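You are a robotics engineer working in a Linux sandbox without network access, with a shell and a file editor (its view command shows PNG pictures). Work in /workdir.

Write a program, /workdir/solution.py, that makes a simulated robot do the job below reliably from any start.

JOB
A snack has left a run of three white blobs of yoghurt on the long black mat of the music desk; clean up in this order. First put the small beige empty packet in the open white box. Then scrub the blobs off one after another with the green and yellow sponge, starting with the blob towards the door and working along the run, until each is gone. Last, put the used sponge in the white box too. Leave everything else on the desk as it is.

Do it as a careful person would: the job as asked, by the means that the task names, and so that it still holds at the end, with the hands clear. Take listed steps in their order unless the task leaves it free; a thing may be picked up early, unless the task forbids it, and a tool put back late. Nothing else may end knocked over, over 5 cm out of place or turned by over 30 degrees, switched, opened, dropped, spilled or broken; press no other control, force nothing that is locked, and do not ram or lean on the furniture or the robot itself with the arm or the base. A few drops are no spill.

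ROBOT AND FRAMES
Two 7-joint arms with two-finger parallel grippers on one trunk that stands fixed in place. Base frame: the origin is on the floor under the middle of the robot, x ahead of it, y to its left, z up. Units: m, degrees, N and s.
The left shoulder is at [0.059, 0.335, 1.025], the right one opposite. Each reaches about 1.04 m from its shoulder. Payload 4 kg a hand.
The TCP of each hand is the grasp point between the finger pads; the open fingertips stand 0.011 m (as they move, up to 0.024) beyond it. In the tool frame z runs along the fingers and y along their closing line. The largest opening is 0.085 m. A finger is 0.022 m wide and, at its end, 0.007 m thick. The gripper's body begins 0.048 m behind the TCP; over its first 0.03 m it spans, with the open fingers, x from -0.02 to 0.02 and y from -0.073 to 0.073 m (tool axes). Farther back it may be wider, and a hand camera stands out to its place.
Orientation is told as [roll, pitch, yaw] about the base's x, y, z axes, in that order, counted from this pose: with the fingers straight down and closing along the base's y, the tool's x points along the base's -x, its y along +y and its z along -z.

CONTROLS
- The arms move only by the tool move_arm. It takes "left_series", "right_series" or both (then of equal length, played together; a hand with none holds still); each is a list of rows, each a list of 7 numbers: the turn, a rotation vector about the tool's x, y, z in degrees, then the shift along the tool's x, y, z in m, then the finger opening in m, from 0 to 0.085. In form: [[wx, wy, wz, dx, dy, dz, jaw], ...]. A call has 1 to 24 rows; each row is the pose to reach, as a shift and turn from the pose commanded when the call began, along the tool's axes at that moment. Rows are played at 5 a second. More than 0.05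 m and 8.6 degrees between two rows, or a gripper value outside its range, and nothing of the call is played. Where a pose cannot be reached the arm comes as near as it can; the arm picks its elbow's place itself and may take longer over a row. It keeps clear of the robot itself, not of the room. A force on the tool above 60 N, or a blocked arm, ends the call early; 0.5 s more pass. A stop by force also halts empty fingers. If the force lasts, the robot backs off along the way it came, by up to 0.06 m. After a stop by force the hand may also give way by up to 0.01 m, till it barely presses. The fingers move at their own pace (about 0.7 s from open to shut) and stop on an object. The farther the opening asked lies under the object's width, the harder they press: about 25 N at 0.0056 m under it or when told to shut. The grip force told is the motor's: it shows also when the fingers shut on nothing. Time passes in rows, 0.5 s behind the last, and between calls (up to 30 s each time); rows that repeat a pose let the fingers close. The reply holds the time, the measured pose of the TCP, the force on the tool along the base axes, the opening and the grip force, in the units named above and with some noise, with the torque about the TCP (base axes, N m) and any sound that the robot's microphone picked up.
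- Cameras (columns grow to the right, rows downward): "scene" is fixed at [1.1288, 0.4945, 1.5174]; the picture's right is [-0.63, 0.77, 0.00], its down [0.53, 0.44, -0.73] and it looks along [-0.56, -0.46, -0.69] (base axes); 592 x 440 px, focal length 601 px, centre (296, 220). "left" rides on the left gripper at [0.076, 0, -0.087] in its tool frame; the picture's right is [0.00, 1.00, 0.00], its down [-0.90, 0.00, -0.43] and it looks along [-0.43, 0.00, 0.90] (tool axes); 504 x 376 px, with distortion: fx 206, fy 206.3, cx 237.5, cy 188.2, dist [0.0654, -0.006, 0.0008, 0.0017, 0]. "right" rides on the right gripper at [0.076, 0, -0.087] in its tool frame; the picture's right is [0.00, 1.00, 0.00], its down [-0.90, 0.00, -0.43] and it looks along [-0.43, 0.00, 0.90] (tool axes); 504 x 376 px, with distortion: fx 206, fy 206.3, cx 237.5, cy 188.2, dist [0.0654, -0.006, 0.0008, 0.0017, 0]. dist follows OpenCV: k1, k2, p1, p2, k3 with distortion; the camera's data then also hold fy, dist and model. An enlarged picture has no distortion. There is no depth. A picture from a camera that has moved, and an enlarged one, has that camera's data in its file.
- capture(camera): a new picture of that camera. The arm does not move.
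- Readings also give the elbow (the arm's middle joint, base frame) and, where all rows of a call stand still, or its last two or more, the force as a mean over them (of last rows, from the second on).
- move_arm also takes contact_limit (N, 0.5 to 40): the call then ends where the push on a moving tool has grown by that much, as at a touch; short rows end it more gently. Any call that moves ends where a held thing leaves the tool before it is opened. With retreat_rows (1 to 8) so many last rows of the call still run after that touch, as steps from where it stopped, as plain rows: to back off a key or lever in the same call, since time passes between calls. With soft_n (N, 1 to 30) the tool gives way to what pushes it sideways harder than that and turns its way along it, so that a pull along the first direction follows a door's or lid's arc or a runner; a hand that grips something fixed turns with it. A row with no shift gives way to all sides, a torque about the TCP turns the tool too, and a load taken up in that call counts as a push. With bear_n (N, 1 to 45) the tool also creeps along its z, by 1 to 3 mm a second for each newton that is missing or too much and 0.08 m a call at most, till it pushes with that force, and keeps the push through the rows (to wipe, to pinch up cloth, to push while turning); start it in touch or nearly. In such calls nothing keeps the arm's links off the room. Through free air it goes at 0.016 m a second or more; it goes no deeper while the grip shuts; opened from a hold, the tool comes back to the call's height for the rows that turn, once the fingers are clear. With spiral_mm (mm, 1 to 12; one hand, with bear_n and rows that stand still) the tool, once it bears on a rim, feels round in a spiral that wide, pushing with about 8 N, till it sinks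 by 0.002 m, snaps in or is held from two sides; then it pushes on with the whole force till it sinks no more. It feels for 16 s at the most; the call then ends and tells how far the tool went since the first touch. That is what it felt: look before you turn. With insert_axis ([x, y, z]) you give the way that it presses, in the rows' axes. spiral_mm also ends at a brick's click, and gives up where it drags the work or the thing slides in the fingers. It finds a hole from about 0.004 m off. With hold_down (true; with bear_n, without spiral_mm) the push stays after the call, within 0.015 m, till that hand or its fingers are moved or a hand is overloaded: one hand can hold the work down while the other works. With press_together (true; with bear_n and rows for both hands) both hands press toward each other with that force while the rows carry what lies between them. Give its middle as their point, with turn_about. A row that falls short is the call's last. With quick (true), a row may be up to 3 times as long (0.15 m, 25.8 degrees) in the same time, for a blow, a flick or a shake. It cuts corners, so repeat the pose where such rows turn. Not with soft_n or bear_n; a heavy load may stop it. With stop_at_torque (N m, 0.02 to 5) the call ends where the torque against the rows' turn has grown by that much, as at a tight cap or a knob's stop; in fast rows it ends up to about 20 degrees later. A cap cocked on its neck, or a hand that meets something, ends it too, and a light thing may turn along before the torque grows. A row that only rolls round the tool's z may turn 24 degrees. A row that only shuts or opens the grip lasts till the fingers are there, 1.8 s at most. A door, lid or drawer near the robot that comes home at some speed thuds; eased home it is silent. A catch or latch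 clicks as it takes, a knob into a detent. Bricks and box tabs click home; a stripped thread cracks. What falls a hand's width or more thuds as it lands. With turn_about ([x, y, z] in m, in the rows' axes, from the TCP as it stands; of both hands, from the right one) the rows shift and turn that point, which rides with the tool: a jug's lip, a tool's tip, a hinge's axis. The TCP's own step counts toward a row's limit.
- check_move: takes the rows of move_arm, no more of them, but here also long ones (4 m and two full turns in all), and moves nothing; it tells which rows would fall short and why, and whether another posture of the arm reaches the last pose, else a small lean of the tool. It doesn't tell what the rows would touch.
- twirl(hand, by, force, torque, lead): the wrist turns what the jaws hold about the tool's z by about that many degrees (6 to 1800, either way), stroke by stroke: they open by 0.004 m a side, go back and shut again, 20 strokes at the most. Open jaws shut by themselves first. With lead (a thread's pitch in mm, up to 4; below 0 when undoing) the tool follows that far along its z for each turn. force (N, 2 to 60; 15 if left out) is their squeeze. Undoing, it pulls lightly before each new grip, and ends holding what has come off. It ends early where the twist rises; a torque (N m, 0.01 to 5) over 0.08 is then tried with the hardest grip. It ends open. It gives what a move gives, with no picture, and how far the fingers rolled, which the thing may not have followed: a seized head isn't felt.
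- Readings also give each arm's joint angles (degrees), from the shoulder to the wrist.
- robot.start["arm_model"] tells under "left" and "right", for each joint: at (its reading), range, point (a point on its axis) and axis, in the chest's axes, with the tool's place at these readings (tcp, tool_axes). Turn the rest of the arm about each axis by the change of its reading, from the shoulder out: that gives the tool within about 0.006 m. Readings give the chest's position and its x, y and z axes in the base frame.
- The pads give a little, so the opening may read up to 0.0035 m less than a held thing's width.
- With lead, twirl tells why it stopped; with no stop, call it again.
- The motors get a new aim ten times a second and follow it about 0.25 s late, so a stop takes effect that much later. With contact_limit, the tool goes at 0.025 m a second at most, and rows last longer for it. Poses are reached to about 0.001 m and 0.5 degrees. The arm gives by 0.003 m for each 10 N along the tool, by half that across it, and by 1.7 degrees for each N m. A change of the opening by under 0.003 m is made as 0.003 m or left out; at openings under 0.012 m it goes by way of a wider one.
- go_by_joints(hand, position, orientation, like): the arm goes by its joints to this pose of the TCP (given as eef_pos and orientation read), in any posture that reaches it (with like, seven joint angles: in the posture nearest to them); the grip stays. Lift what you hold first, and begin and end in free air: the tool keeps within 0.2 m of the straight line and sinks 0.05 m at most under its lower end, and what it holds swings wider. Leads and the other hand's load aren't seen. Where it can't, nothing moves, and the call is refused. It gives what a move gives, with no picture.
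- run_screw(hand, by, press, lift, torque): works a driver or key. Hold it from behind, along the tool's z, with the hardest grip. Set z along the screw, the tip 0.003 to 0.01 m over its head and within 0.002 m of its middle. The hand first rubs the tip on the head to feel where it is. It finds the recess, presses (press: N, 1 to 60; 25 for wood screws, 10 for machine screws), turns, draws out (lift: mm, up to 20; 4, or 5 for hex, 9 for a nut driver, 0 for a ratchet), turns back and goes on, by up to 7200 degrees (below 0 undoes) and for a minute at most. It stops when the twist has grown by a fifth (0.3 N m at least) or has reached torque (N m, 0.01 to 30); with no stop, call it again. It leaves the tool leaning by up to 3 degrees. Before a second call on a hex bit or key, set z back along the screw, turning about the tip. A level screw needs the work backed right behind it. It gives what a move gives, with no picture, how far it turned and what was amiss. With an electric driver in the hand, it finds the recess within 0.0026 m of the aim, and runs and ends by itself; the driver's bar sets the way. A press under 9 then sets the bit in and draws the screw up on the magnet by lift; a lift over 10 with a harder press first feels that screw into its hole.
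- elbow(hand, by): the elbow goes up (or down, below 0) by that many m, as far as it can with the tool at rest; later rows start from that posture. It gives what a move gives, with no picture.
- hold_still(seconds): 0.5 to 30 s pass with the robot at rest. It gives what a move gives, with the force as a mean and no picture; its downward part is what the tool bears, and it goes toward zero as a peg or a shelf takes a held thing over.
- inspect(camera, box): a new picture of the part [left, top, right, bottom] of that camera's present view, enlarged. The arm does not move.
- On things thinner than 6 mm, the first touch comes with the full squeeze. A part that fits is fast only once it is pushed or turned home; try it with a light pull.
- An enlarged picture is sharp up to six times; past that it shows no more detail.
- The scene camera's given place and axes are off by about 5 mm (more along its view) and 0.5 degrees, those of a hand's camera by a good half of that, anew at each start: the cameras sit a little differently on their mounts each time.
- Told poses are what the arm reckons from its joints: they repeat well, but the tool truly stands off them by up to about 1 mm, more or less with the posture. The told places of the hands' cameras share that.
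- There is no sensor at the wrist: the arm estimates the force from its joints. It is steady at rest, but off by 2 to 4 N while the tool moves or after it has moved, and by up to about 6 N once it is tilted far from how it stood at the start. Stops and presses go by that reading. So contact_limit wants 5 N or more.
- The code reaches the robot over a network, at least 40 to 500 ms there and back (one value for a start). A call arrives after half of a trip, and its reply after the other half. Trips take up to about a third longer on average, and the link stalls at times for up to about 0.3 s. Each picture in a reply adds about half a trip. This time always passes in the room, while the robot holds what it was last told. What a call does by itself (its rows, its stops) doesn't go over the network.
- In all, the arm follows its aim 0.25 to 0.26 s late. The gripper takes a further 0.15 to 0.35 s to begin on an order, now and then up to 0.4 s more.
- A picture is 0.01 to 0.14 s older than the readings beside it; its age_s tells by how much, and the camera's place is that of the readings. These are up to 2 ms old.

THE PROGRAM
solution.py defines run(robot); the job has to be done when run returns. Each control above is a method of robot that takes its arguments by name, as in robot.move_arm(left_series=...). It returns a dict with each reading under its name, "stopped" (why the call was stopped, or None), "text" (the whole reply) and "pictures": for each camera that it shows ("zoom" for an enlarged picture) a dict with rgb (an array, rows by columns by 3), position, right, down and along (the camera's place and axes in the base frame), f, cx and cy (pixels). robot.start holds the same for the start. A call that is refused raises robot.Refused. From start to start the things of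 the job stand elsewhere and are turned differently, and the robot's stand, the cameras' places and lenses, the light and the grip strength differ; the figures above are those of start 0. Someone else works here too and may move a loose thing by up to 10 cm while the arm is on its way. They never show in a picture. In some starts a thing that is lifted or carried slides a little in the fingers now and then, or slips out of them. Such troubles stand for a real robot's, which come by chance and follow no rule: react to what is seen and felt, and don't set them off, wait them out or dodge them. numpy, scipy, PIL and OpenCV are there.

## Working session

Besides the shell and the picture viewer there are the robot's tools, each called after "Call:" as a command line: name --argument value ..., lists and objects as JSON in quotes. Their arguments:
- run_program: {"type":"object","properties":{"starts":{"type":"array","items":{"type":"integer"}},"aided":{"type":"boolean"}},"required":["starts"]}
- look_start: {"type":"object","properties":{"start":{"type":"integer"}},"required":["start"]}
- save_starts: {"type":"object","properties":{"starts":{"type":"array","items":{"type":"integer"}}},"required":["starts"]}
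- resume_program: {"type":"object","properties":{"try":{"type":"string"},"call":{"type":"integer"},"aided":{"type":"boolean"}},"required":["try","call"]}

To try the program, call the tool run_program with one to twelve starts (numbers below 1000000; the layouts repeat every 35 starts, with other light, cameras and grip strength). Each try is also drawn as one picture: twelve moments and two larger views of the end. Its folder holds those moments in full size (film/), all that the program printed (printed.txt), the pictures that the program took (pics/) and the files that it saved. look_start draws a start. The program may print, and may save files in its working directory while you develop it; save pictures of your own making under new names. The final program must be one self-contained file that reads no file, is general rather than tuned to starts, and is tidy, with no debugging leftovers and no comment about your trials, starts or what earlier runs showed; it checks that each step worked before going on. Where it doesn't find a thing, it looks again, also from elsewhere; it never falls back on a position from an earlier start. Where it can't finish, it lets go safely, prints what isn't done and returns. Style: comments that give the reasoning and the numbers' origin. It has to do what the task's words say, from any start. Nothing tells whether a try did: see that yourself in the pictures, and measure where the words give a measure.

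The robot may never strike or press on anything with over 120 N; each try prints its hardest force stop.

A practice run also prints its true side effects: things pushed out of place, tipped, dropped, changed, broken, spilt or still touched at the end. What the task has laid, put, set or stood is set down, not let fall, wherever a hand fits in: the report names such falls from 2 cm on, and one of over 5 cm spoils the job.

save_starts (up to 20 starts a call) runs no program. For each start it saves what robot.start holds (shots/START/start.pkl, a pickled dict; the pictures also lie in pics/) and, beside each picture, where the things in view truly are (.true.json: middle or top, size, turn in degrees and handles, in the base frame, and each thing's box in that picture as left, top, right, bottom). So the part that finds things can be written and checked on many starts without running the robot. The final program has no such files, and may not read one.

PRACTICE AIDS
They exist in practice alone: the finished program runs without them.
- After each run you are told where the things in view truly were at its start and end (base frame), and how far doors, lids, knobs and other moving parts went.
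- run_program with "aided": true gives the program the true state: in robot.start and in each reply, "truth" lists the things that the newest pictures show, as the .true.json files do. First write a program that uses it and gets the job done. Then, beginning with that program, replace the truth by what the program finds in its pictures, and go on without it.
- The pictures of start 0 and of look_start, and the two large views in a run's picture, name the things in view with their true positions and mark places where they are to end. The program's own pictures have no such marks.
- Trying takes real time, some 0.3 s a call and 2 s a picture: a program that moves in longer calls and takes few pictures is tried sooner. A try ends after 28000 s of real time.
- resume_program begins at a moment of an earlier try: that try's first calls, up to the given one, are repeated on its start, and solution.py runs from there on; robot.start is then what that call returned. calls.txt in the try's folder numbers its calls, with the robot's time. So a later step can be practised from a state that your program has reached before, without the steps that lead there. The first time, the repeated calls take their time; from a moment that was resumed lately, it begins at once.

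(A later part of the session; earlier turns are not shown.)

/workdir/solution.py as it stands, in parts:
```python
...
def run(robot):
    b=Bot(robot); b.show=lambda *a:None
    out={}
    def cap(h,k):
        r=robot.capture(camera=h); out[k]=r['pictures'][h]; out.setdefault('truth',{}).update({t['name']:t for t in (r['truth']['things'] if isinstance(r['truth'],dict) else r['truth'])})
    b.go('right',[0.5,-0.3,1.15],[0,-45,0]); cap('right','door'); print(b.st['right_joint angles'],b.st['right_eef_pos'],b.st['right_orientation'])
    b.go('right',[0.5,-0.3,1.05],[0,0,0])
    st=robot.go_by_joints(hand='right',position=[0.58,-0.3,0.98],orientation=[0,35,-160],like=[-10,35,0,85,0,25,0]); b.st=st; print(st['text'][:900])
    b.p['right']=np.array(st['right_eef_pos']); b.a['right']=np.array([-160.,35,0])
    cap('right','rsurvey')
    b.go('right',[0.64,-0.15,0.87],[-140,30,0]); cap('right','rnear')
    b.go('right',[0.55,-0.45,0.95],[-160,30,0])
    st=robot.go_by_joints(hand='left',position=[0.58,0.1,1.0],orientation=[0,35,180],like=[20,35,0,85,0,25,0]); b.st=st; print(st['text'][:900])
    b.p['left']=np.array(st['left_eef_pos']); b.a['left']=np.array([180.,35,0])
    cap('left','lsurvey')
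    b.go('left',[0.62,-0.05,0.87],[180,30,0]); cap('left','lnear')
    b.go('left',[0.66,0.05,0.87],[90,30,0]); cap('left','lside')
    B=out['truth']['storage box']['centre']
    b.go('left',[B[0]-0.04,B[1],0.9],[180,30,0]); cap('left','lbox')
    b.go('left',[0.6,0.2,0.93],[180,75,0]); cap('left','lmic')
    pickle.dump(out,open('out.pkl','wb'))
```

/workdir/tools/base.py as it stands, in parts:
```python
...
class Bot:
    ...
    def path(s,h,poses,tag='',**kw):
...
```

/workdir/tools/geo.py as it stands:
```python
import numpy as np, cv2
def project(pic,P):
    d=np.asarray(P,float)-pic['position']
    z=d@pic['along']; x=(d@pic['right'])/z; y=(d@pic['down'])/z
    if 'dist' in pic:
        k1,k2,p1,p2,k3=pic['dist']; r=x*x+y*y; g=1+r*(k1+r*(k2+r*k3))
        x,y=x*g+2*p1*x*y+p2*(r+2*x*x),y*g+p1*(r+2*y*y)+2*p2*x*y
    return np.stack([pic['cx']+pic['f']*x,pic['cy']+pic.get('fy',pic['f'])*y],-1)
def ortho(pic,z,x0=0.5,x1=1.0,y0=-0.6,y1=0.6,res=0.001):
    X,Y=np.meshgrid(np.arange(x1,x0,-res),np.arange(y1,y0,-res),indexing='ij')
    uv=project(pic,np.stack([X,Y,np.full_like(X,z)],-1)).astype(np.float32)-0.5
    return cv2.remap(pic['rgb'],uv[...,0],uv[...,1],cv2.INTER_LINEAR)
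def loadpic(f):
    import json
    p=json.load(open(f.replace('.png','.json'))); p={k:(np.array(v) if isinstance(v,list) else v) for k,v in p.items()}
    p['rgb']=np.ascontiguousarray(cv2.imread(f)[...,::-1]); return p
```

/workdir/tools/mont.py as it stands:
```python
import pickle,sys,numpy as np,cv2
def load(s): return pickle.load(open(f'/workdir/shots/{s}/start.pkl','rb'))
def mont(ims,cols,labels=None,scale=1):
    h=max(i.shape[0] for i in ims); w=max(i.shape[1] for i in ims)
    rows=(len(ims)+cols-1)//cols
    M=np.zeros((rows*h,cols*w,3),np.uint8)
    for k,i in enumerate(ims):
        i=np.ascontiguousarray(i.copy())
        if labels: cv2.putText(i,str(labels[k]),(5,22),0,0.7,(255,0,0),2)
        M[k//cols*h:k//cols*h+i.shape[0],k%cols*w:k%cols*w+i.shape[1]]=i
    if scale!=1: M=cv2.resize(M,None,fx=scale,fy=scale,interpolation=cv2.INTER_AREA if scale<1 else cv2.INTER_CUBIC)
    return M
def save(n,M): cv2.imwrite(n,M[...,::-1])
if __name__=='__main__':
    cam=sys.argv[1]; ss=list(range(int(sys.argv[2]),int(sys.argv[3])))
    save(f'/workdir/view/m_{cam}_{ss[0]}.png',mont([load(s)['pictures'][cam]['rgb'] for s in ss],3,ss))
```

View /workdir/view/lsurvey.png

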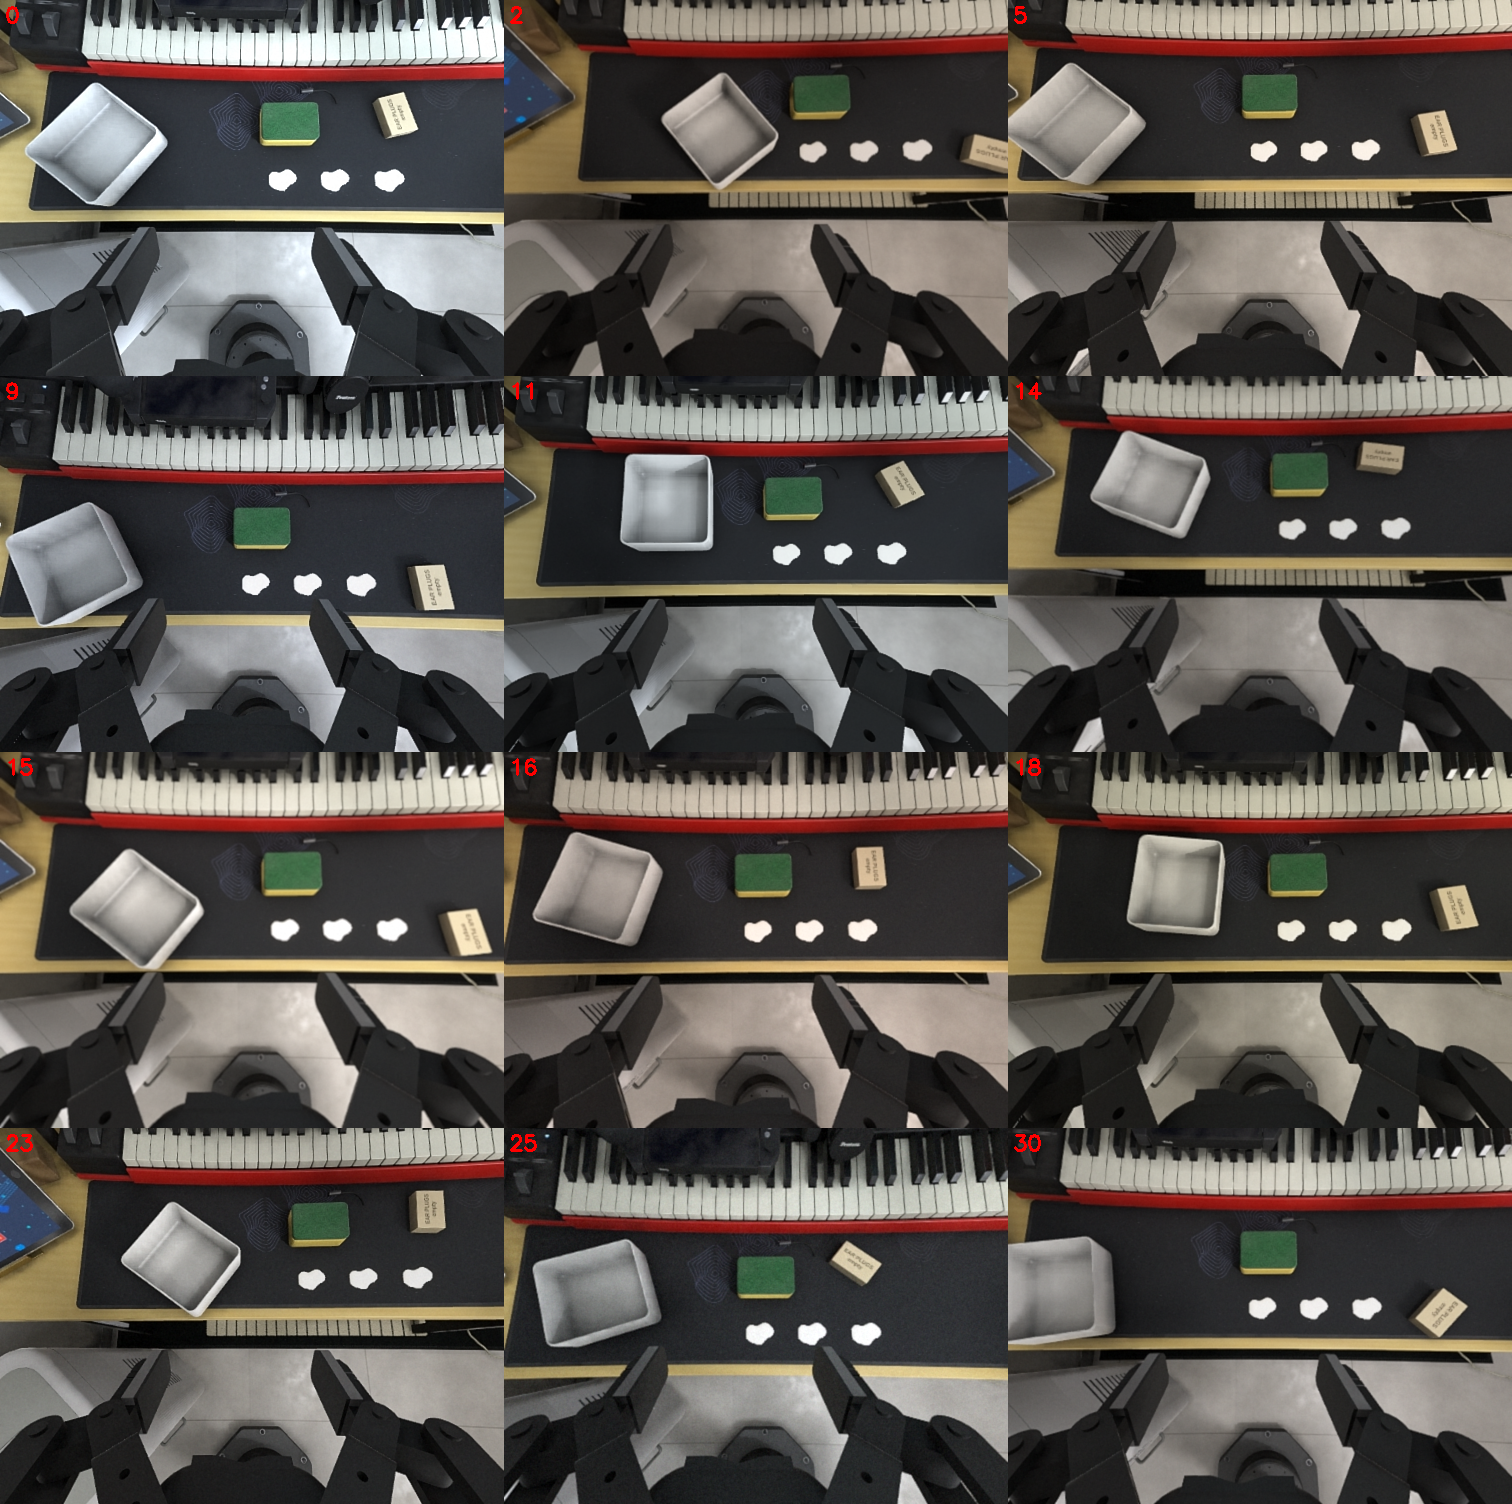

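View /workdir/view/door.png

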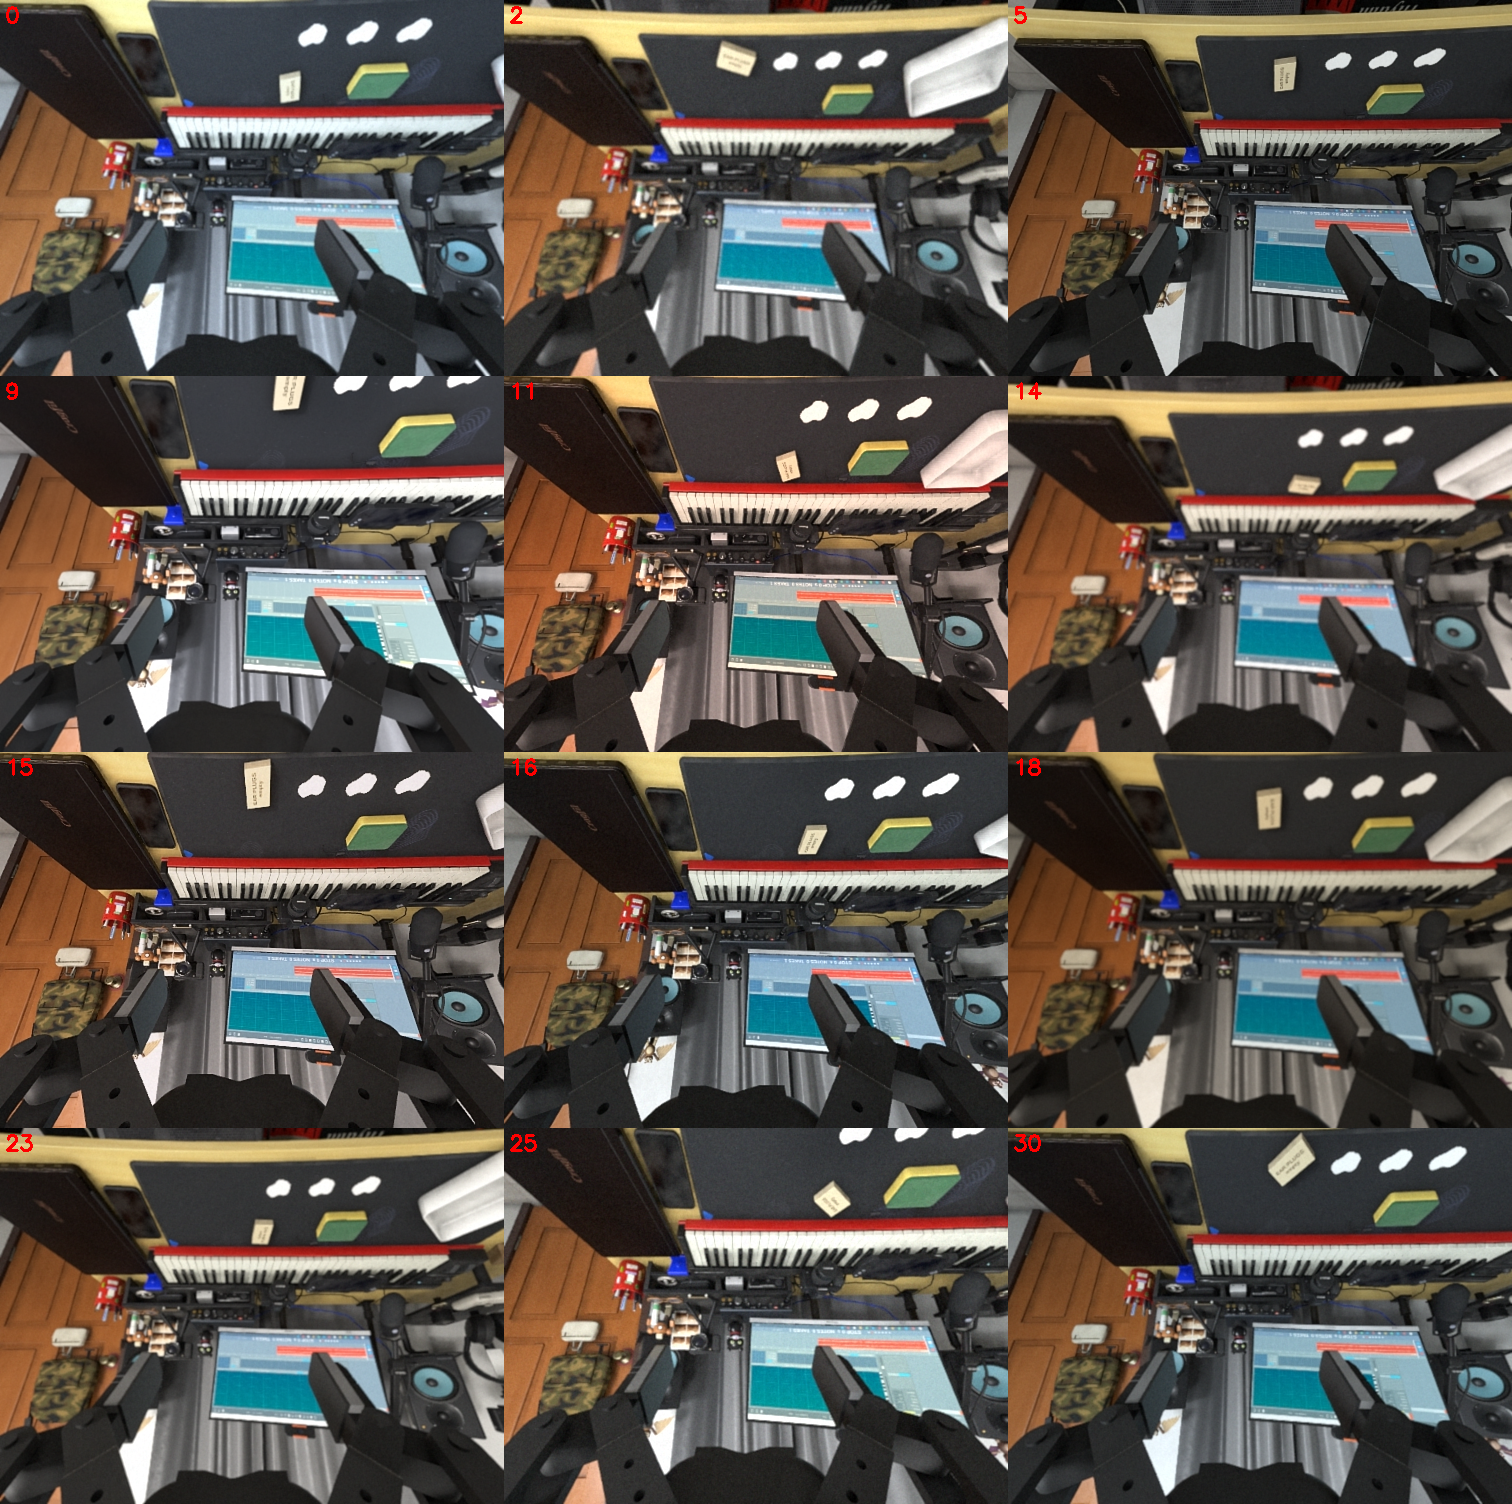

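```bash
cd /workdir && cat > /tmp/col.py <<'E'
import sys,pickle,numpy as np,cv2
sys.path.insert(0,'tools')
from geo import *
S=[0,2,5,9,11,14,15,16,18,23,25,30]
def samp(pic,P):
    uv=project(pic,np.array(P)).astype(np.float32)-.5
    im=cv2.GaussianBlur(pic['rgb'],(0,0),1).astype(float)
    H,W=im.shape[:2]; ok=(uv[:,0]>0)&(uv[:,0]<W-1)&(uv[:,1]>0)&(uv[:,1]<H-1)
    if ok.sum()==0: return np.full(3,np.nan)
    return np.median(im[uv[ok,1].round().astype(int),uv[ok,0].round().astype(int)],0)
def patch(c,r,z): return [[c[0]+a,c[1]+b,z] for a in np.linspace(-r,r,7) for b in np.linspace(-r,r,7)]
for s in S:
    o=pickle.load(open(f'runs/009_start{s}/out.pkl','rb')); T=o['truth']
    d=np.array(T['desk mat']['centre'][:2])-[.744,-.006]
    for k in('lsurvey','rsurvey','lnear'):
        p=o[k]
        mat=samp(p,patch(d+[.71,-.1],.012,.753)+patch(d+[.66,.075],.01,.753)+patch(d+[.66,-.115],.01,.753))
        out=f'{s:2d} {k:8s} mat {mat.round()}'
        for n,P in dict(blob=patch(d+[.67,-.07],.006,.755),pack=patch(T['empty packet']['centre'],.015,.769),green=patch(T['sponge']['centre'],.015,.785),yel=[[d[0]+.735,d[1]+y,.763] for y in np.linspace(-.02,.04,9)],desk=[[d[0]+.606,d[1]+y,.75] for y in np.linspace(-.1,.1,9)],box=patch(T['storage box']['centre'],.03,.756)).items():
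            c=samp(p,P); 
            out+=f' | {n} v{c.max()/mat.max():.1f} rb{np.log(c[0]/c[2]):+.2f} gr{np.log(c[1]/c[0]):+.2f}'
        print(out+f' matrb{np.log(mat[0]/mat[2]):+.2f} gr{np.log(mat[1]/mat[0]):+.2f}')
E
python3 /tmp/col.py
```

```text
 0 lsurvey  mat [57. 62. 70.] | blob v3.6 rb+0.00 gr+0.00 | pack v3.4 rb+0.14 gr-0.02 | green v1.8 rb-0.28 gr+0.61 | yel v3.4 rb+0.44 gr-0.01 | desk v3.6 rb+0.35 gr-0.05 | box v3.0 rb-0.10 gr+0.06 matrb-0.21 gr+0.08
 0 rsurvey  mat [44. 50. 57.] | blob v4.4 rb-0.07 gr+0.04 | pack v3.6 rb+0.10 gr-0.00 | green v2.1 rb-0.28 gr+0.52 | yel v3.2 rb+0.53 gr-0.02 | desk v3.7 rb+0.37 gr-0.04 | box vnan rb+nan gr+nan matrb-0.26 gr+0.13
 0 lnear    mat [57. 62. 70.] | blob v3.6 rb+0.00 gr+0.00 | pack v3.5 rb+0.13 gr-0.02 | green v1.8 rb-0.27 gr+0.59 | yel v3.2 rb+0.64 gr-0.05 | desk v3.5 rb+0.38 gr-0.05 | box vnan rb+nan gr+nan matrb-0.21 gr+0.08
 2 lsurvey  mat [38. 37. 36.] | blob v5.8 rb+0.10 gr-0.06 | pack v4.9 rb+0.35 gr-0.13 | green v2.0 rb-0.04 gr+0.47 | yel v4.4 rb+0.78 gr-0.14 | desk v4.9 rb+0.63 gr-0.17 | box v4.0 rb+0.11 gr-0.06 matrb+0.05 gr-0.03
 2 rsurvey  mat [47. 48. 50.] | blob v5.1 rb+0.00 gr+0.00 | pack v4.4 rb+0.24 gr-0.07 | green v2.2 rb-0.11 gr+0.43 | yel v3.6 rb+0.76 gr-0.11 | desk v4.4 rb+0.55 gr-0.13 | box v4.0 rb+0.01 gr+0.00 matrb-0.06 gr+0.02
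 2 lnear    mat [44. 42. 42.] | blob v5.5 rb+0.10 gr-0.05 | pack v4.9 rb+0.34 gr-0.12 | green v2.0 rb-0.02 gr+0.43 | yel v4.4 rb+0.82 gr-0.16 | desk v4.4 rb+0.65 gr-0.18 | box v3.7 rb+0.12 gr-0.06 matrb+0.05 gr-0.05
 5 lsurvey  mat [45. 44. 44.] | blob v5.6 rb+0.08 gr-0.04 | pack v4.7 rb+0.32 gr-0.10 | green v2.1 rb-0.07 gr+0.50 | yel v3.4 rb+0.74 gr-0.13 | desk v4.7 rb+0.62 gr-0.16 | box v3.6 rb+0.09 gr-0.04 matrb+0.02 gr-0.02
 5 rsurvey  mat [44. 46. 48.] | blob v5.2 rb-0.01 gr+0.02 | pack v4.2 rb+0.24 gr-0.05 | green v2.1 rb-0.10 gr+0.39 | yel v3.6 rb+0.75 gr-0.08 | desk v4.3 rb+0.55 gr-0.11 | box vnan rb+nan gr+nan matrb-0.09 gr+0.04
 5 lnear    mat [46. 45. 45.] | blob v5.5 rb+0.08 gr-0.04 | pack v4.8 rb+0.33 gr-0.11 | green v2.2 rb-0.02 gr+0.41 | yel v3.3 rb+0.90 gr-0.16 | desk v4.1 rb+0.65 gr-0.16 | box vnan rb+nan gr+nan matrb+0.02 gr-0.02
 9 lsurvey  mat [45. 49. 54.] | blob v4.6 rb-0.01 gr+0.00 | pack v4.0 rb+0.15 gr-0.03 | green v1.9 rb-0.26 gr+0.62 | yel v2.9 rb+0.34 gr+0.07 | desk v3.8 rb+0.44 gr-0.09 | box v2.6 rb-0.07 gr+0.04 matrb-0.18 gr+0.09
 9 rsurvey  mat [42. 44. 48.] | blob v4.8 rb+0.04 gr-0.03 | pack v3.8 rb+0.23 gr-0.07 | green v2.1 rb-0.14 gr+0.42 | yel v3.5 rb+0.50 gr-0.06 | desk v4.1 rb+0.49 gr-0.11 | box vnan rb+nan gr+nan matrb-0.13 gr+0.05
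 9 lnear    mat [41. 44. 50.] | blob v5.1 rb-0.00 gr+0.00 | pack v4.5 rb+0.15 gr-0.04 | green v1.8 rb-0.25 gr+0.59 | yel v2.5 rb+0.23 gr+0.14 | desk v3.6 rb+0.48 gr-0.09 | box vnan rb+nan gr+nan matrb-0.20 gr+0.07
11 lsurvey  mat [41. 45. 49.] | blob v4.9 rb-0.03 gr+0.03 | pack v3.6 rb+0.19 gr-0.03 | green v1.9 rb-0.25 gr+0.62 | yel v3.1 rb+0.61 gr-0.07 | desk v4.1 rb+0.42 gr-0.08 | box v3.4 rb-0.06 gr+0.04 matrb-0.18 gr+0.09
11 rsurvey  mat [50. 44. 44.] | blob v5.1 rb+0.10 gr-0.02 | pack v4.6 rb+0.43 gr-0.20 | green v2.1 rb+0.07 gr+0.30 | yel v3.4 rb+0.78 gr-0.21 | desk v4.6 rb+0.70 gr-0.24 | box v4.5 rb+0.18 gr-0.13 matrb+0.13 gr-0.13
11 lnear    mat [51. 55. 60.] | blob v4.2 rb+0.00 gr+0.00 | pack v3.7 rb+0.19 gr-0.04 | green v1.9 rb-0.21 gr+0.57 | yel v3.4 rb+0.69 gr-0.07 | desk v3.9 rb+0.46 gr-0.08 | box v3.4 rb-0.05 gr+0.03 matrb-0.16 gr+0.08
14 lsurvey  mat [38. 38. 39.] | blob v5.5 rb+0.01 gr-0.00 | pack v4.1 rb+0.29 gr-0.10 | green v2.2 rb-0.11 gr+0.52 | yel v4.3 rb+0.72 gr-0.10 | desk v4.7 rb+0.57 gr-0.14 | box v3.9 rb+0.05 gr-0.02 matrb-0.03 gr+0.00
14 rsurvey  mat [45. 44. 43.] | blob v5.6 rb+0.07 gr-0.04 | pack v4.6 rb+0.34 gr-0.13 | green v2.2 rb+0.00 gr+0.34 | yel v4.1 rb+0.84 gr-0.16 | desk v4.7 rb+0.66 gr-0.17 | box vnan rb+nan gr+nan matrb+0.05 gr-0.02
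14 lnear    mat [41. 42. 43.] | blob v5.4 rb+0.01 gr+0.00 | pack v4.1 rb+0.28 gr-0.09 | green v2.2 rb-0.10 gr+0.47 | yel v4.5 rb+0.82 gr-0.13 | desk v4.0 rb+0.61 gr-0.14 | box vnan rb+nan gr+nan matrb-0.05 gr+0.02
15 lsurvey  mat [54. 53. 54.] | blob v4.7 rb+0.00 gr+0.00 | pack v4.4 rb+0.28 gr-0.08 | green v2.0 rb-0.09 gr+0.50 | yel v3.2 rb+0.70 gr-0.12 | desk v4.4 rb+0.51 gr-0.12 | box v3.5 rb+0.06 gr-0.03 matrb+0.00 gr-0.02
15 rsurvey  mat [52. 50. 51.] | blob v4.9 rb+0.00 gr+0.00 | pack v4.3 rb+0.32 gr-0.12 | green v2.3 rb-0.02 gr+0.37 | yel v3.7 rb+0.74 gr-0.14 | desk v4.7 rb+0.59 gr-0.16 | box vnan rb+nan gr+nan matrb+0.02 gr-0.04
15 lnear    mat [55. 55. 56.] | blob v4.6 rb+0.00 gr+0.00 | pack v4.3 rb+0.26 gr-0.08 | green v2.0 rb-0.10 gr+0.50 | yel v3.4 rb+0.77 gr-0.13 | desk v4.3 rb+0.57 gr-0.13 | box vnan rb+nan gr+nan matrb-0.02 gr+0.00
16 lsurvey  mat [47. 44. 44.] | blob v5.4 rb+0.08 gr-0.04 | pack v4.3 rb+0.34 gr-0.13 | green v1.9 rb-0.05 gr+0.50 | yel v4.0 rb+0.77 gr-0.14 | desk v4.7 rb+0.62 gr-0.18 | box v3.4 rb+0.12 gr-0.06 matrb+0.07 gr-0.07
16 rsurvey  mat [42. 45. 47.] | blob v5.3 rb-0.02 gr+0.02 | pack v4.3 rb+0.23 gr-0.06 | green v2.2 rb-0.12 gr+0.42 | yel v3.3 rb+0.40 gr+0.03 | desk v4.1 rb+0.56 gr-0.11 | box vnan rb+nan gr+nan matrb-0.11 gr+0.07
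16 lnear    mat [42. 40. 41.] | blob v5.6 rb+0.12 gr-0.07 | pack v4.6 rb+0.34 gr-0.14 | green v1.8 rb-0.02 gr+0.45 | yel v3.9 rb+0.89 gr-0.17 | desk v4.2 rb+0.65 gr-0.18 | box vnan rb+nan gr+nan matrb+0.02 gr-0.05
18 lsurvey  mat [43. 42. 40.] | blob v5.6 rb+0.09 gr-0.02 | pack v4.7 rb+0.34 gr-0.09 | green v2.0 rb-0.04 gr+0.53 | yel v4.0 rb+0.82 gr-0.13 | desk v4.7 rb+0.61 gr-0.14 | box v3.7 rb+0.11 gr-0.03 matrb+0.07 gr-0.02
18 rsurvey  mat [45. 43. 41.] | blob v5.7 rb+0.08 gr-0.01 | pack v4.8 rb+0.37 gr-0.12 | green v2.2 rb+0.03 gr+0.37 | yel v4.1 rb+0.85 gr-0.15 | desk v4.7 rb+0.69 gr-0.17 | box v4.6 rb+0.13 gr-0.05 matrb+0.09 gr-0.05
18 lnear    mat [38. 38. 36.] | blob v5.8 rb+0.08 gr-0.02 | pack v5.0 rb+0.33 gr-0.09 | green v2.1 rb-0.04 gr+0.53 | yel v4.0 rb+0.88 gr-0.14 | desk v4.8 rb+0.66 gr-0.15 | box v4.0 rb+0.10 gr-0.01 matrb+0.05 gr+0.00
23 lsurvey  mat [41. 42. 44.] | blob v5.2 rb+0.01 gr-0.00 | pack v4.1 rb+0.27 gr-0.09 | green v2.0 rb-0.11 gr+0.50 | yel v3.8 rb+0.77 gr-0.11 | desk v4.5 rb+0.54 gr-0.12 | box v3.7 rb+0.03 gr-0.01 matrb-0.07 gr+0.02
23 rsurvey  mat [48. 49. 49.] | blob v5.2 rb+0.02 gr+0.00 | pack v4.4 rb+0.29 gr-0.09 | green v2.2 rb-0.05 gr+0.41 | yel v3.9 rb+0.81 gr-0.13 | desk v4.5 rb+0.60 gr-0.14 | box v4.8 rb+0.04 gr-0.01 matrb-0.02 gr+0.02
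23 lnear    mat [46. 47. 49.] | blob v5.1 rb+0.01 gr-0.00 | pack v4.1 rb+0.27 gr-0.08 | green v2.0 rb-0.13 gr+0.49 | yel v3.8 rb+0.81 gr-0.11 | desk v4.1 rb+0.56 gr-0.13 | box v3.7 rb+0.03 gr-0.01 matrb-0.06 gr+0.02
25 lsurvey  mat [45. 47. 50.] | blob v5.1 rb-0.01 gr+0.00 | pack v4.1 rb+0.22 gr-0.06 | green v1.9 rb-0.19 gr+0.60 | yel v3.6 rb+0.57 gr-0.06 | desk v4.1 rb+0.51 gr-0.11 | box v2.7 rb+0.01 gr+0.01 matrb-0.11 gr+0.04
25 rsurvey  mat [47. 49. 51.] | blob v5.0 rb+0.00 gr+0.00 | pack v4.2 rb+0.24 gr-0.07 | green v2.2 rb-0.10 gr+0.41 | yel v3.3 rb+0.57 gr-0.07 | desk v4.3 rb+0.48 gr-0.11 | box vnan rb+nan gr+nan matrb-0.08 gr+0.04
25 lnear    mat [40. 42. 45.] | blob v5.6 rb-0.01 gr+0.00 | pack v4.8 rb+0.23 gr-0.06 | green v1.8 rb-0.18 gr+0.57 | yel v3.8 rb+0.59 gr-0.07 | desk v3.7 rb+0.51 gr-0.10 | box vnan rb+nan gr+nan matrb-0.12 gr+0.05
30 lsurvey  mat [44. 45. 47.] | blob v5.1 rb+0.01 gr-0.01 | pack v4.4 rb+0.25 gr-0.08 | green v2.0 rb-0.12 gr+0.55 | yel v3.9 rb+0.73 gr-0.11 | desk v4.3 rb+0.53 gr-0.13 | box v2.9 rb+0.04 gr-0.01 matrb-0.07 gr+0.02
30 rsurvey  mat [39. 42. 45.] | blob v5.2 rb-0.06 gr+0.04 | pack v3.7 rb+0.21 gr-0.04 | green v2.2 rb-0.16 gr+0.45 | yel v3.7 rb+0.56 gr-0.03 | desk v4.1 rb+0.50 gr-0.09 | box vnan rb+nan gr+nan matrb-0.14 gr+0.07
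30 lnear    mat [48. 48. 51.] | blob v4.9 rb+0.02 gr-0.01 | pack v4.5 rb+0.25 gr-0.07 | green v1.7 rb-0.12 gr+0.51 | yel v3.6 rb+0.80 gr-0.13 | desk v3.7 rb+0.54 gr-0.14 | box vnan rb+nan gr+nan matrb-0.06 gr+0.00
```

```bash
mkdir -p /workdir/src && cd /workdir && cat > src/p1.py <<'E'
"""Clean the music desk: packet into the box, blobs scrubbed off from the door's end, sponge into the box.

All that the job needs is bright or coloured and lies on a black mat, so the hand cameras' pictures are laid flat on
the mat's plane and blocks of known size are fitted to the outlines there. The hand on the box's side (the worker) fills
the box and scrubs; the other one (the helper) hands over what the worker cannot reach and watches the scrubbing.

Lengths are in m, angles in degrees, places in the base frame.
"""
from dataclasses import dataclass, replace
from itertools import product

import cv2
import numpy as np
from scipy.optimize import least_squares
from scipy.spatial.transform import Rotation

# The things' sizes (length, width, height). They are used to tell the things apart and to undo the perspective.
PACKET = (0.070, 0.044, 0.016)
SPONGE = (0.090, 0.060, 0.032)
BOX = (0.150, 0.135, 0.050)
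BOX_WALL = 0.003    # thickness of its walls and floor
BOX_CORNER = 0.015  # radius of its corners
MAT_Z = 0.753       # a 3 mm mat on a desk of the usual 0.75 m


class Trouble(Exception):
    """A step cannot be finished; the text says why."""


# ---------------------------------------------------------------------------------------------------------- geometry

def heading(yaw):
    return np.array([np.cos(np.radians(yaw)), np.sin(np.radians(yaw))])


def axes_of(attitude):
    """The tool's axes for (yaw, pitch, roll). A pitch above 0 leans the wrist towards heading(yaw), camera on top."""
    return Rotation.from_euler('ZYX', attitude, degrees=True).as_matrix() @ np.diag([-1.0, 1.0, -1.0])


def tip_length(jaw):
    """How far the fingertips stand beyond the TCP: 0.011 open, 0.024 shut, on the arc of a 57 mm link."""
    return np.sqrt(0.05715 ** 2 - (jaw / 2 - 0.0049) ** 2) - 0.032


def hand_parts(jaw):
    """The hand as blocks in the tool frame, each given by its 8 corners."""
    tip, face = tip_length(jaw), jaw / 2
    spans = [((-0.020, 0.020), (-face - 0.040, face + 0.040), (-0.065, -0.048)),  # palm and inner links
             ((-0.040, 0.040), (-0.073, 0.073), (-0.125, -0.065)),                # outer links and body
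             ((-0.054, 0.097), (-0.017, 0.017), (-0.125, -0.083)),                # camera and its counterpart
             ((-0.046, 0.078), (-0.046, 0.046), (-0.180, -0.125))]                # wrist
    for s in (-1, 1):
        spans += [((-0.011, 0.011), (s * face, s * (face + 0.007)), (tip - 0.041, tip)),             # pad
                  ((-0.0075, 0.0075), (s * face, s * (face + 0.0145)), (tip - 0.041, tip - 0.006)),  # finger
                  ((-0.0135, 0.0135), (s * (face - 0.01), s * (face + 0.0325)), (-0.048, tip - 0.041))]  # knuckle
    return np.array([list(product(*span)) for span in spans])


@dataclass(frozen=True)
class Block:
    """A thing that stands level: its middle, the heading of its first side, its size and the height of its foot."""
    xy: np.ndarray
    yaw: float
    size: tuple
    foot: float = MAT_Z
    corner: float = 0.0

    @property
    def top(self):
        return self.foot + self.size[2]

    @property
    def sides(self):
        return np.array([heading(self.yaw), heading(self.yaw + 90)])

    def vertices(self):
        half = np.array(self.size[:2]) / 2 - self.corner
        arc = (10, 45, 80) if self.corner else (45,)
        ring = np.array([half * np.sign(heading(q + a)) + self.corner * heading(q + a)
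                         for q in (0, 90, 180, 270) for a in arc]) @ self.sides + self.xy
        return np.vstack([np.c_[ring, np.full(len(ring), z)] for z in (self.foot, self.top)])

    def beside(self, points):
        """How far the points lie outside the footprint; below 0 inside."""
        out = np.abs((points[..., :2] - self.xy) @ self.sides.T) - np.array(self.size[:2]) / 2 + self.corner
        return np.linalg.norm(np.maximum(out, 0), axis=-1) + np.minimum(out.max(-1), 0) - self.corner


# -------------------------------------------------------------------------------------------------------- perception

class Picture:
    """A picture as an ideal pinhole view, with the hands (blocks of corners in the base frame) marked as hiding it."""

    def __init__(self, data, hands=()):
        self.eye = np.array(data['position'], float)
        self.axes = np.array([data['right'], data['down'], data['along']], float)
        # The told centre counts from the picture's edge, OpenCV from the middle of the first pixel.
        self.lens = np.array([[data['f'], 0, data['cx'] - 0.5], [0, data.get('fy', data['f']), data['cy'] - 0.5],
                              [0, 0, 1]])
        self.rgb = np.ascontiguousarray(data['rgb'], np.uint8)
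        self.clear = np.full(self.rgb.shape[:2], 255, np.uint8)
        if 'dist' in data:
            self.rgb, self.clear = (cv2.undistort(image, self.lens, np.array(data['dist'], float))
                                    for image in (self.rgb, self.clear))
        for part in hands:
            if ((part - self.eye) @ self.axes[2]).min() > 0.002:
                outline = np.clip(self.pixels(part), -2e4, 2e4).astype(np.int32)
                cv2.fillConvexPoly(self.clear, cv2.convexHull(outline), 0)
        # The camera sits up to 3 mm off its told place, which moves the near fingers by about 6 pixels.
        self.clear = cv2.erode(self.clear, np.ones((13, 13), np.uint8))

    def corrected(self, mount):
        """Moves the camera by its mounting error: a shift and a rotation vector in its own axes."""
        self.eye, self.axes = mounted(self.eye, self.axes, mount)
        return self

    def pixels(self, points):
        scaled = (points - self.eye) @ self.axes.T @ self.lens.T
        return scaled[..., :2] / scaled[..., 2:]


def mounted(eye, axes, mount):
    return eye + mount[:3] @ axes, Rotation.from_rotvec(mount[3:]).as_matrix() @ axes


def cast(eye, points, z=MAT_Z):
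    """Where the rays from the eye through the points meet the height z."""
    return eye[:2] + (points[:, :2] - eye[:2]) * (eye[2] - z) / (eye[2] - points[:, 2:])


def disc(cells):
    return cv2.getStructuringElement(cv2.MORPH_ELLIPSE, (cells, cells))


def grown(mask, cells):
    return cv2.dilate(mask.astype(np.uint8), disc(2 * cells + 1)) > 0


def opened(mask, cells):
    return cv2.morphologyEx(mask.astype(np.uint8), cv2.MORPH_OPEN, disc(cells)) > 0


def patches(mask, least):
    """The mask's connected parts of at least so many cells, the largest first."""
    count, labels, stats, _ = cv2.connectedComponentsWithStats(mask.astype(np.uint8))
    areas = stats[:, cv2.CC_STAT_AREA]
    return [labels == i for i in sorted(range(1, count), key=lambda i: -areas[i]) if areas[i] >= least]


class View:
    """A picture laid flat on the mat's plane in cells of 1 mm (rows along x, columns along y), sorted by colour."""
    CELL = 0.001

    def __init__(self, picture, bounds):
        self.eye, self.origin = picture.eye, np.array(bounds[0])
        rows, columns = np.round((bounds[1] - self.origin) / self.CELL).astype(int)
        plane = np.column_stack([(0, self.CELL, 0), (self.CELL, 0, 0), np.r_[self.origin, MAT_Z] - self.eye])
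        rgb, clear = (cv2.warpPerspective(image, picture.lens @ picture.axes @ plane, (int(columns), int(rows)),
                                          flags=cv2.INTER_LINEAR | cv2.WARP_INVERSE_MAP)
                      for image in (picture.rgb, picture.clear))
        self.seen = clear == 255
        self.seen[[0, -1]] = self.seen[:, [0, -1]] = False
        rgb = cv2.GaussianBlur(rgb.astype(np.float32), (0, 0), 0.8) + 1
        # Exposure and colour cast differ from picture to picture, so all colours are taken relative to the mat's.
        level = rgb.sum(2)
        dark = self.seen & (level <= 1.3 * np.percentile(level[self.seen], 25)) if self.seen.any() else level > 0
        r, g, b = np.moveaxis(rgb / np.median(rgb[dark], axis=0), 2, 0)
        self.light = (r + g + b) / 3 * self.seen
        # Lit things are 3 to 5 times as bright as the mat. Warmth is 0.1 for white, 0.3 for beige, 0.7 for yellow;
        # where even blue is burnt out the thing is white.
        warmth = np.where(rgb[..., 2] > 245, 0, np.log((r + g) / 2 / b))
        lit = self.light > 1.9
        self.red = self.seen & (r > 2 * g) & (r > 1.5)
        self.green = opened(self.seen & (g > 1.25 * r) & (g > 1.15 * b), 5)
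        self.white = lit & (warmth <= 0.19) & ~self.green
        self.warm = lit & (warmth > 0.19) & ~self.red
        self.yellow = self.warm & (warmth > 0.45)
        # Opening first drops the thin lines printed on the mat.
        self.bare = self.seen & ~opened(lit | self.green | self.red, 5)

    def places(self, mask):
        return self.origin + np.argwhere(mask) * self.CELL

    def shadow(self, points):
        """The cells that a convex thing with these corners covers in this view."""
        cells = np.clip((cast(self.eye, points) - self.origin) / self.CELL, -2e4, 2e4)[:, ::-1]
        mask = np.zeros(self.seen.shape, np.uint8)
        return cv2.fillConvexPoly(mask, cv2.convexHull(np.round(cells).astype(np.int32)), 1) > 0

    def fit(self, patch, ground, shapes):
        """The pose of one of the shapes whose outline best matches the patch's border with the ground, or None.

        Only that border counts, so a thing may be partly hidden, touch another one or reach beyond the mat.
        """
        contours = cv2.findContours(patch.astype(np.uint8), cv2.RETR_EXTERNAL, cv2.CHAIN_APPROX_NONE)[0]
        border = np.vstack(contours)[::2, 0, ::-1]
        keep = grown(ground & ~patch, 3) & ~grown(~self.seen, 2)
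        border = self.origin + border[keep[border[:, 0], border[:, 1]]] * self.CELL
        if len(border) < 30:
            return None

        def misfit(pose, shape):
            flat = cast(self.eye, replace(shape, xy=pose[:2] / 1000, yaw=pose[2]).vertices())
            hull = flat[cv2.convexHull(flat.astype(np.float32), returnPoints=False)[:, 0]]
            edges = np.roll(hull, -1, 0) - hull
            normals = edges[:, ::-1] * (1, -1) / np.linalg.norm(edges, axis=1, keepdims=True)
            return 1000 * (border @ normals.T - (hull * normals).sum(1)).max(1) - pose[3]

        def residuals(pose, shape):
            # Blur swells a bright patch by a millimetre or so: the fourth unknown, held near 0.
            return np.r_[misfit(pose, shape), np.full(10, pose[3])]

        inside = self.places(patch)
        middle = np.array([[*inside.mean(0), MAT_Z]])
        turn = cv2.minAreaRect(inside.astype(np.float32))[2]
        fits = [(least_squares(residuals, [*1000 * cast(self.eye, middle, shape.top - shape.size[2] / 3)[0], yaw, 0],
                               args=(shape,), loss='soft_l1', max_nfev=25), shape)
                for shape in shapes for yaw in turn + np.arange(0, 180, 45)]
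        rough, shape = min(fits, key=lambda fit: np.minimum(fit[0].fun ** 2, 9).sum())
        best = least_squares(residuals, rough.x, args=(shape,), loss='cauchy', max_nfev=25)
        on_outline = np.abs(misfit(best.x, shape)) < 2.0
        block = replace(shape, xy=best.x[:2] / 1000, yaw=best.x[2] % 180)
        # The fit stands if most of the border lies on it, fixes it both ways, and no bare mat shows within it.
        pulls = best.jac[:len(border)][on_outline, :2]
        covered = self.shadow(block.vertices()) & self.seen
        self.debug=(on_outline.mean(),np.linalg.eigvalsh(pulls.T @ pulls)[0],(covered & patch).sum() / covered.sum(),best.x[3],np.std(misfit(best.x, shape)[on_outline]),border,on_outline)
        return block
E
cat > /tmp/t1.py <<'E'
import sys,pickle,time
sys.path.insert(0,'tools'); sys.path.insert(0,'src')
from p1 import *
import mont
S=[0,2,5,9,11,14,15,16,18,23,25,30]
def hands(data,jaw=.085):
    cam=np.array([data['right'],data['down'],data['along']])
    C=np.array([[0,1,0],[-.9,0,-.43],[-.43,0,.9]]); C/=np.linalg.norm(C,axis=1,keepdims=True)
    R=cam.T@C; p=data['position']-R@[.076,0,-.087]
    return hand_parts(jaw)@R.T+p
def show(v):
    im=np.zeros(v.seen.shape+(3,),np.uint8); im[v.seen]=60; im[v.bare]=20
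    im[v.white]=255; im[v.warm]=(230,170,120); im[v.yellow]=(255,255,0); im[v.green]=(0,200,0); im[v.red]=(255,0,0); im[~v.seen]=(0,0,120)
    return im
if __name__=='__main__':
  ims=[]
  for s in S[:6] if len(sys.argv)<3 else eval(sys.argv[2]):
    o=pickle.load(open(f'runs/009_start{s}/out.pkl','rb')); T=o['truth']
    for k in sys.argv[1].split(','):
        pic=Picture(o[k],hands(o[k])); v=View(pic,np.array([[.5,-.6],[.98,.6]]))
        ims.append(cv2.resize(show(v)[::-1,::-1],None,fx=.6,fy=.6,interpolation=cv2.INTER_AREA))
  mont.save('view/a.png',mont.mont(ims,2))
E
python3 /tmp/t1.py lsurvey,rsurvey "[0,2,9,11,30]"
```

```text
(no output)
```

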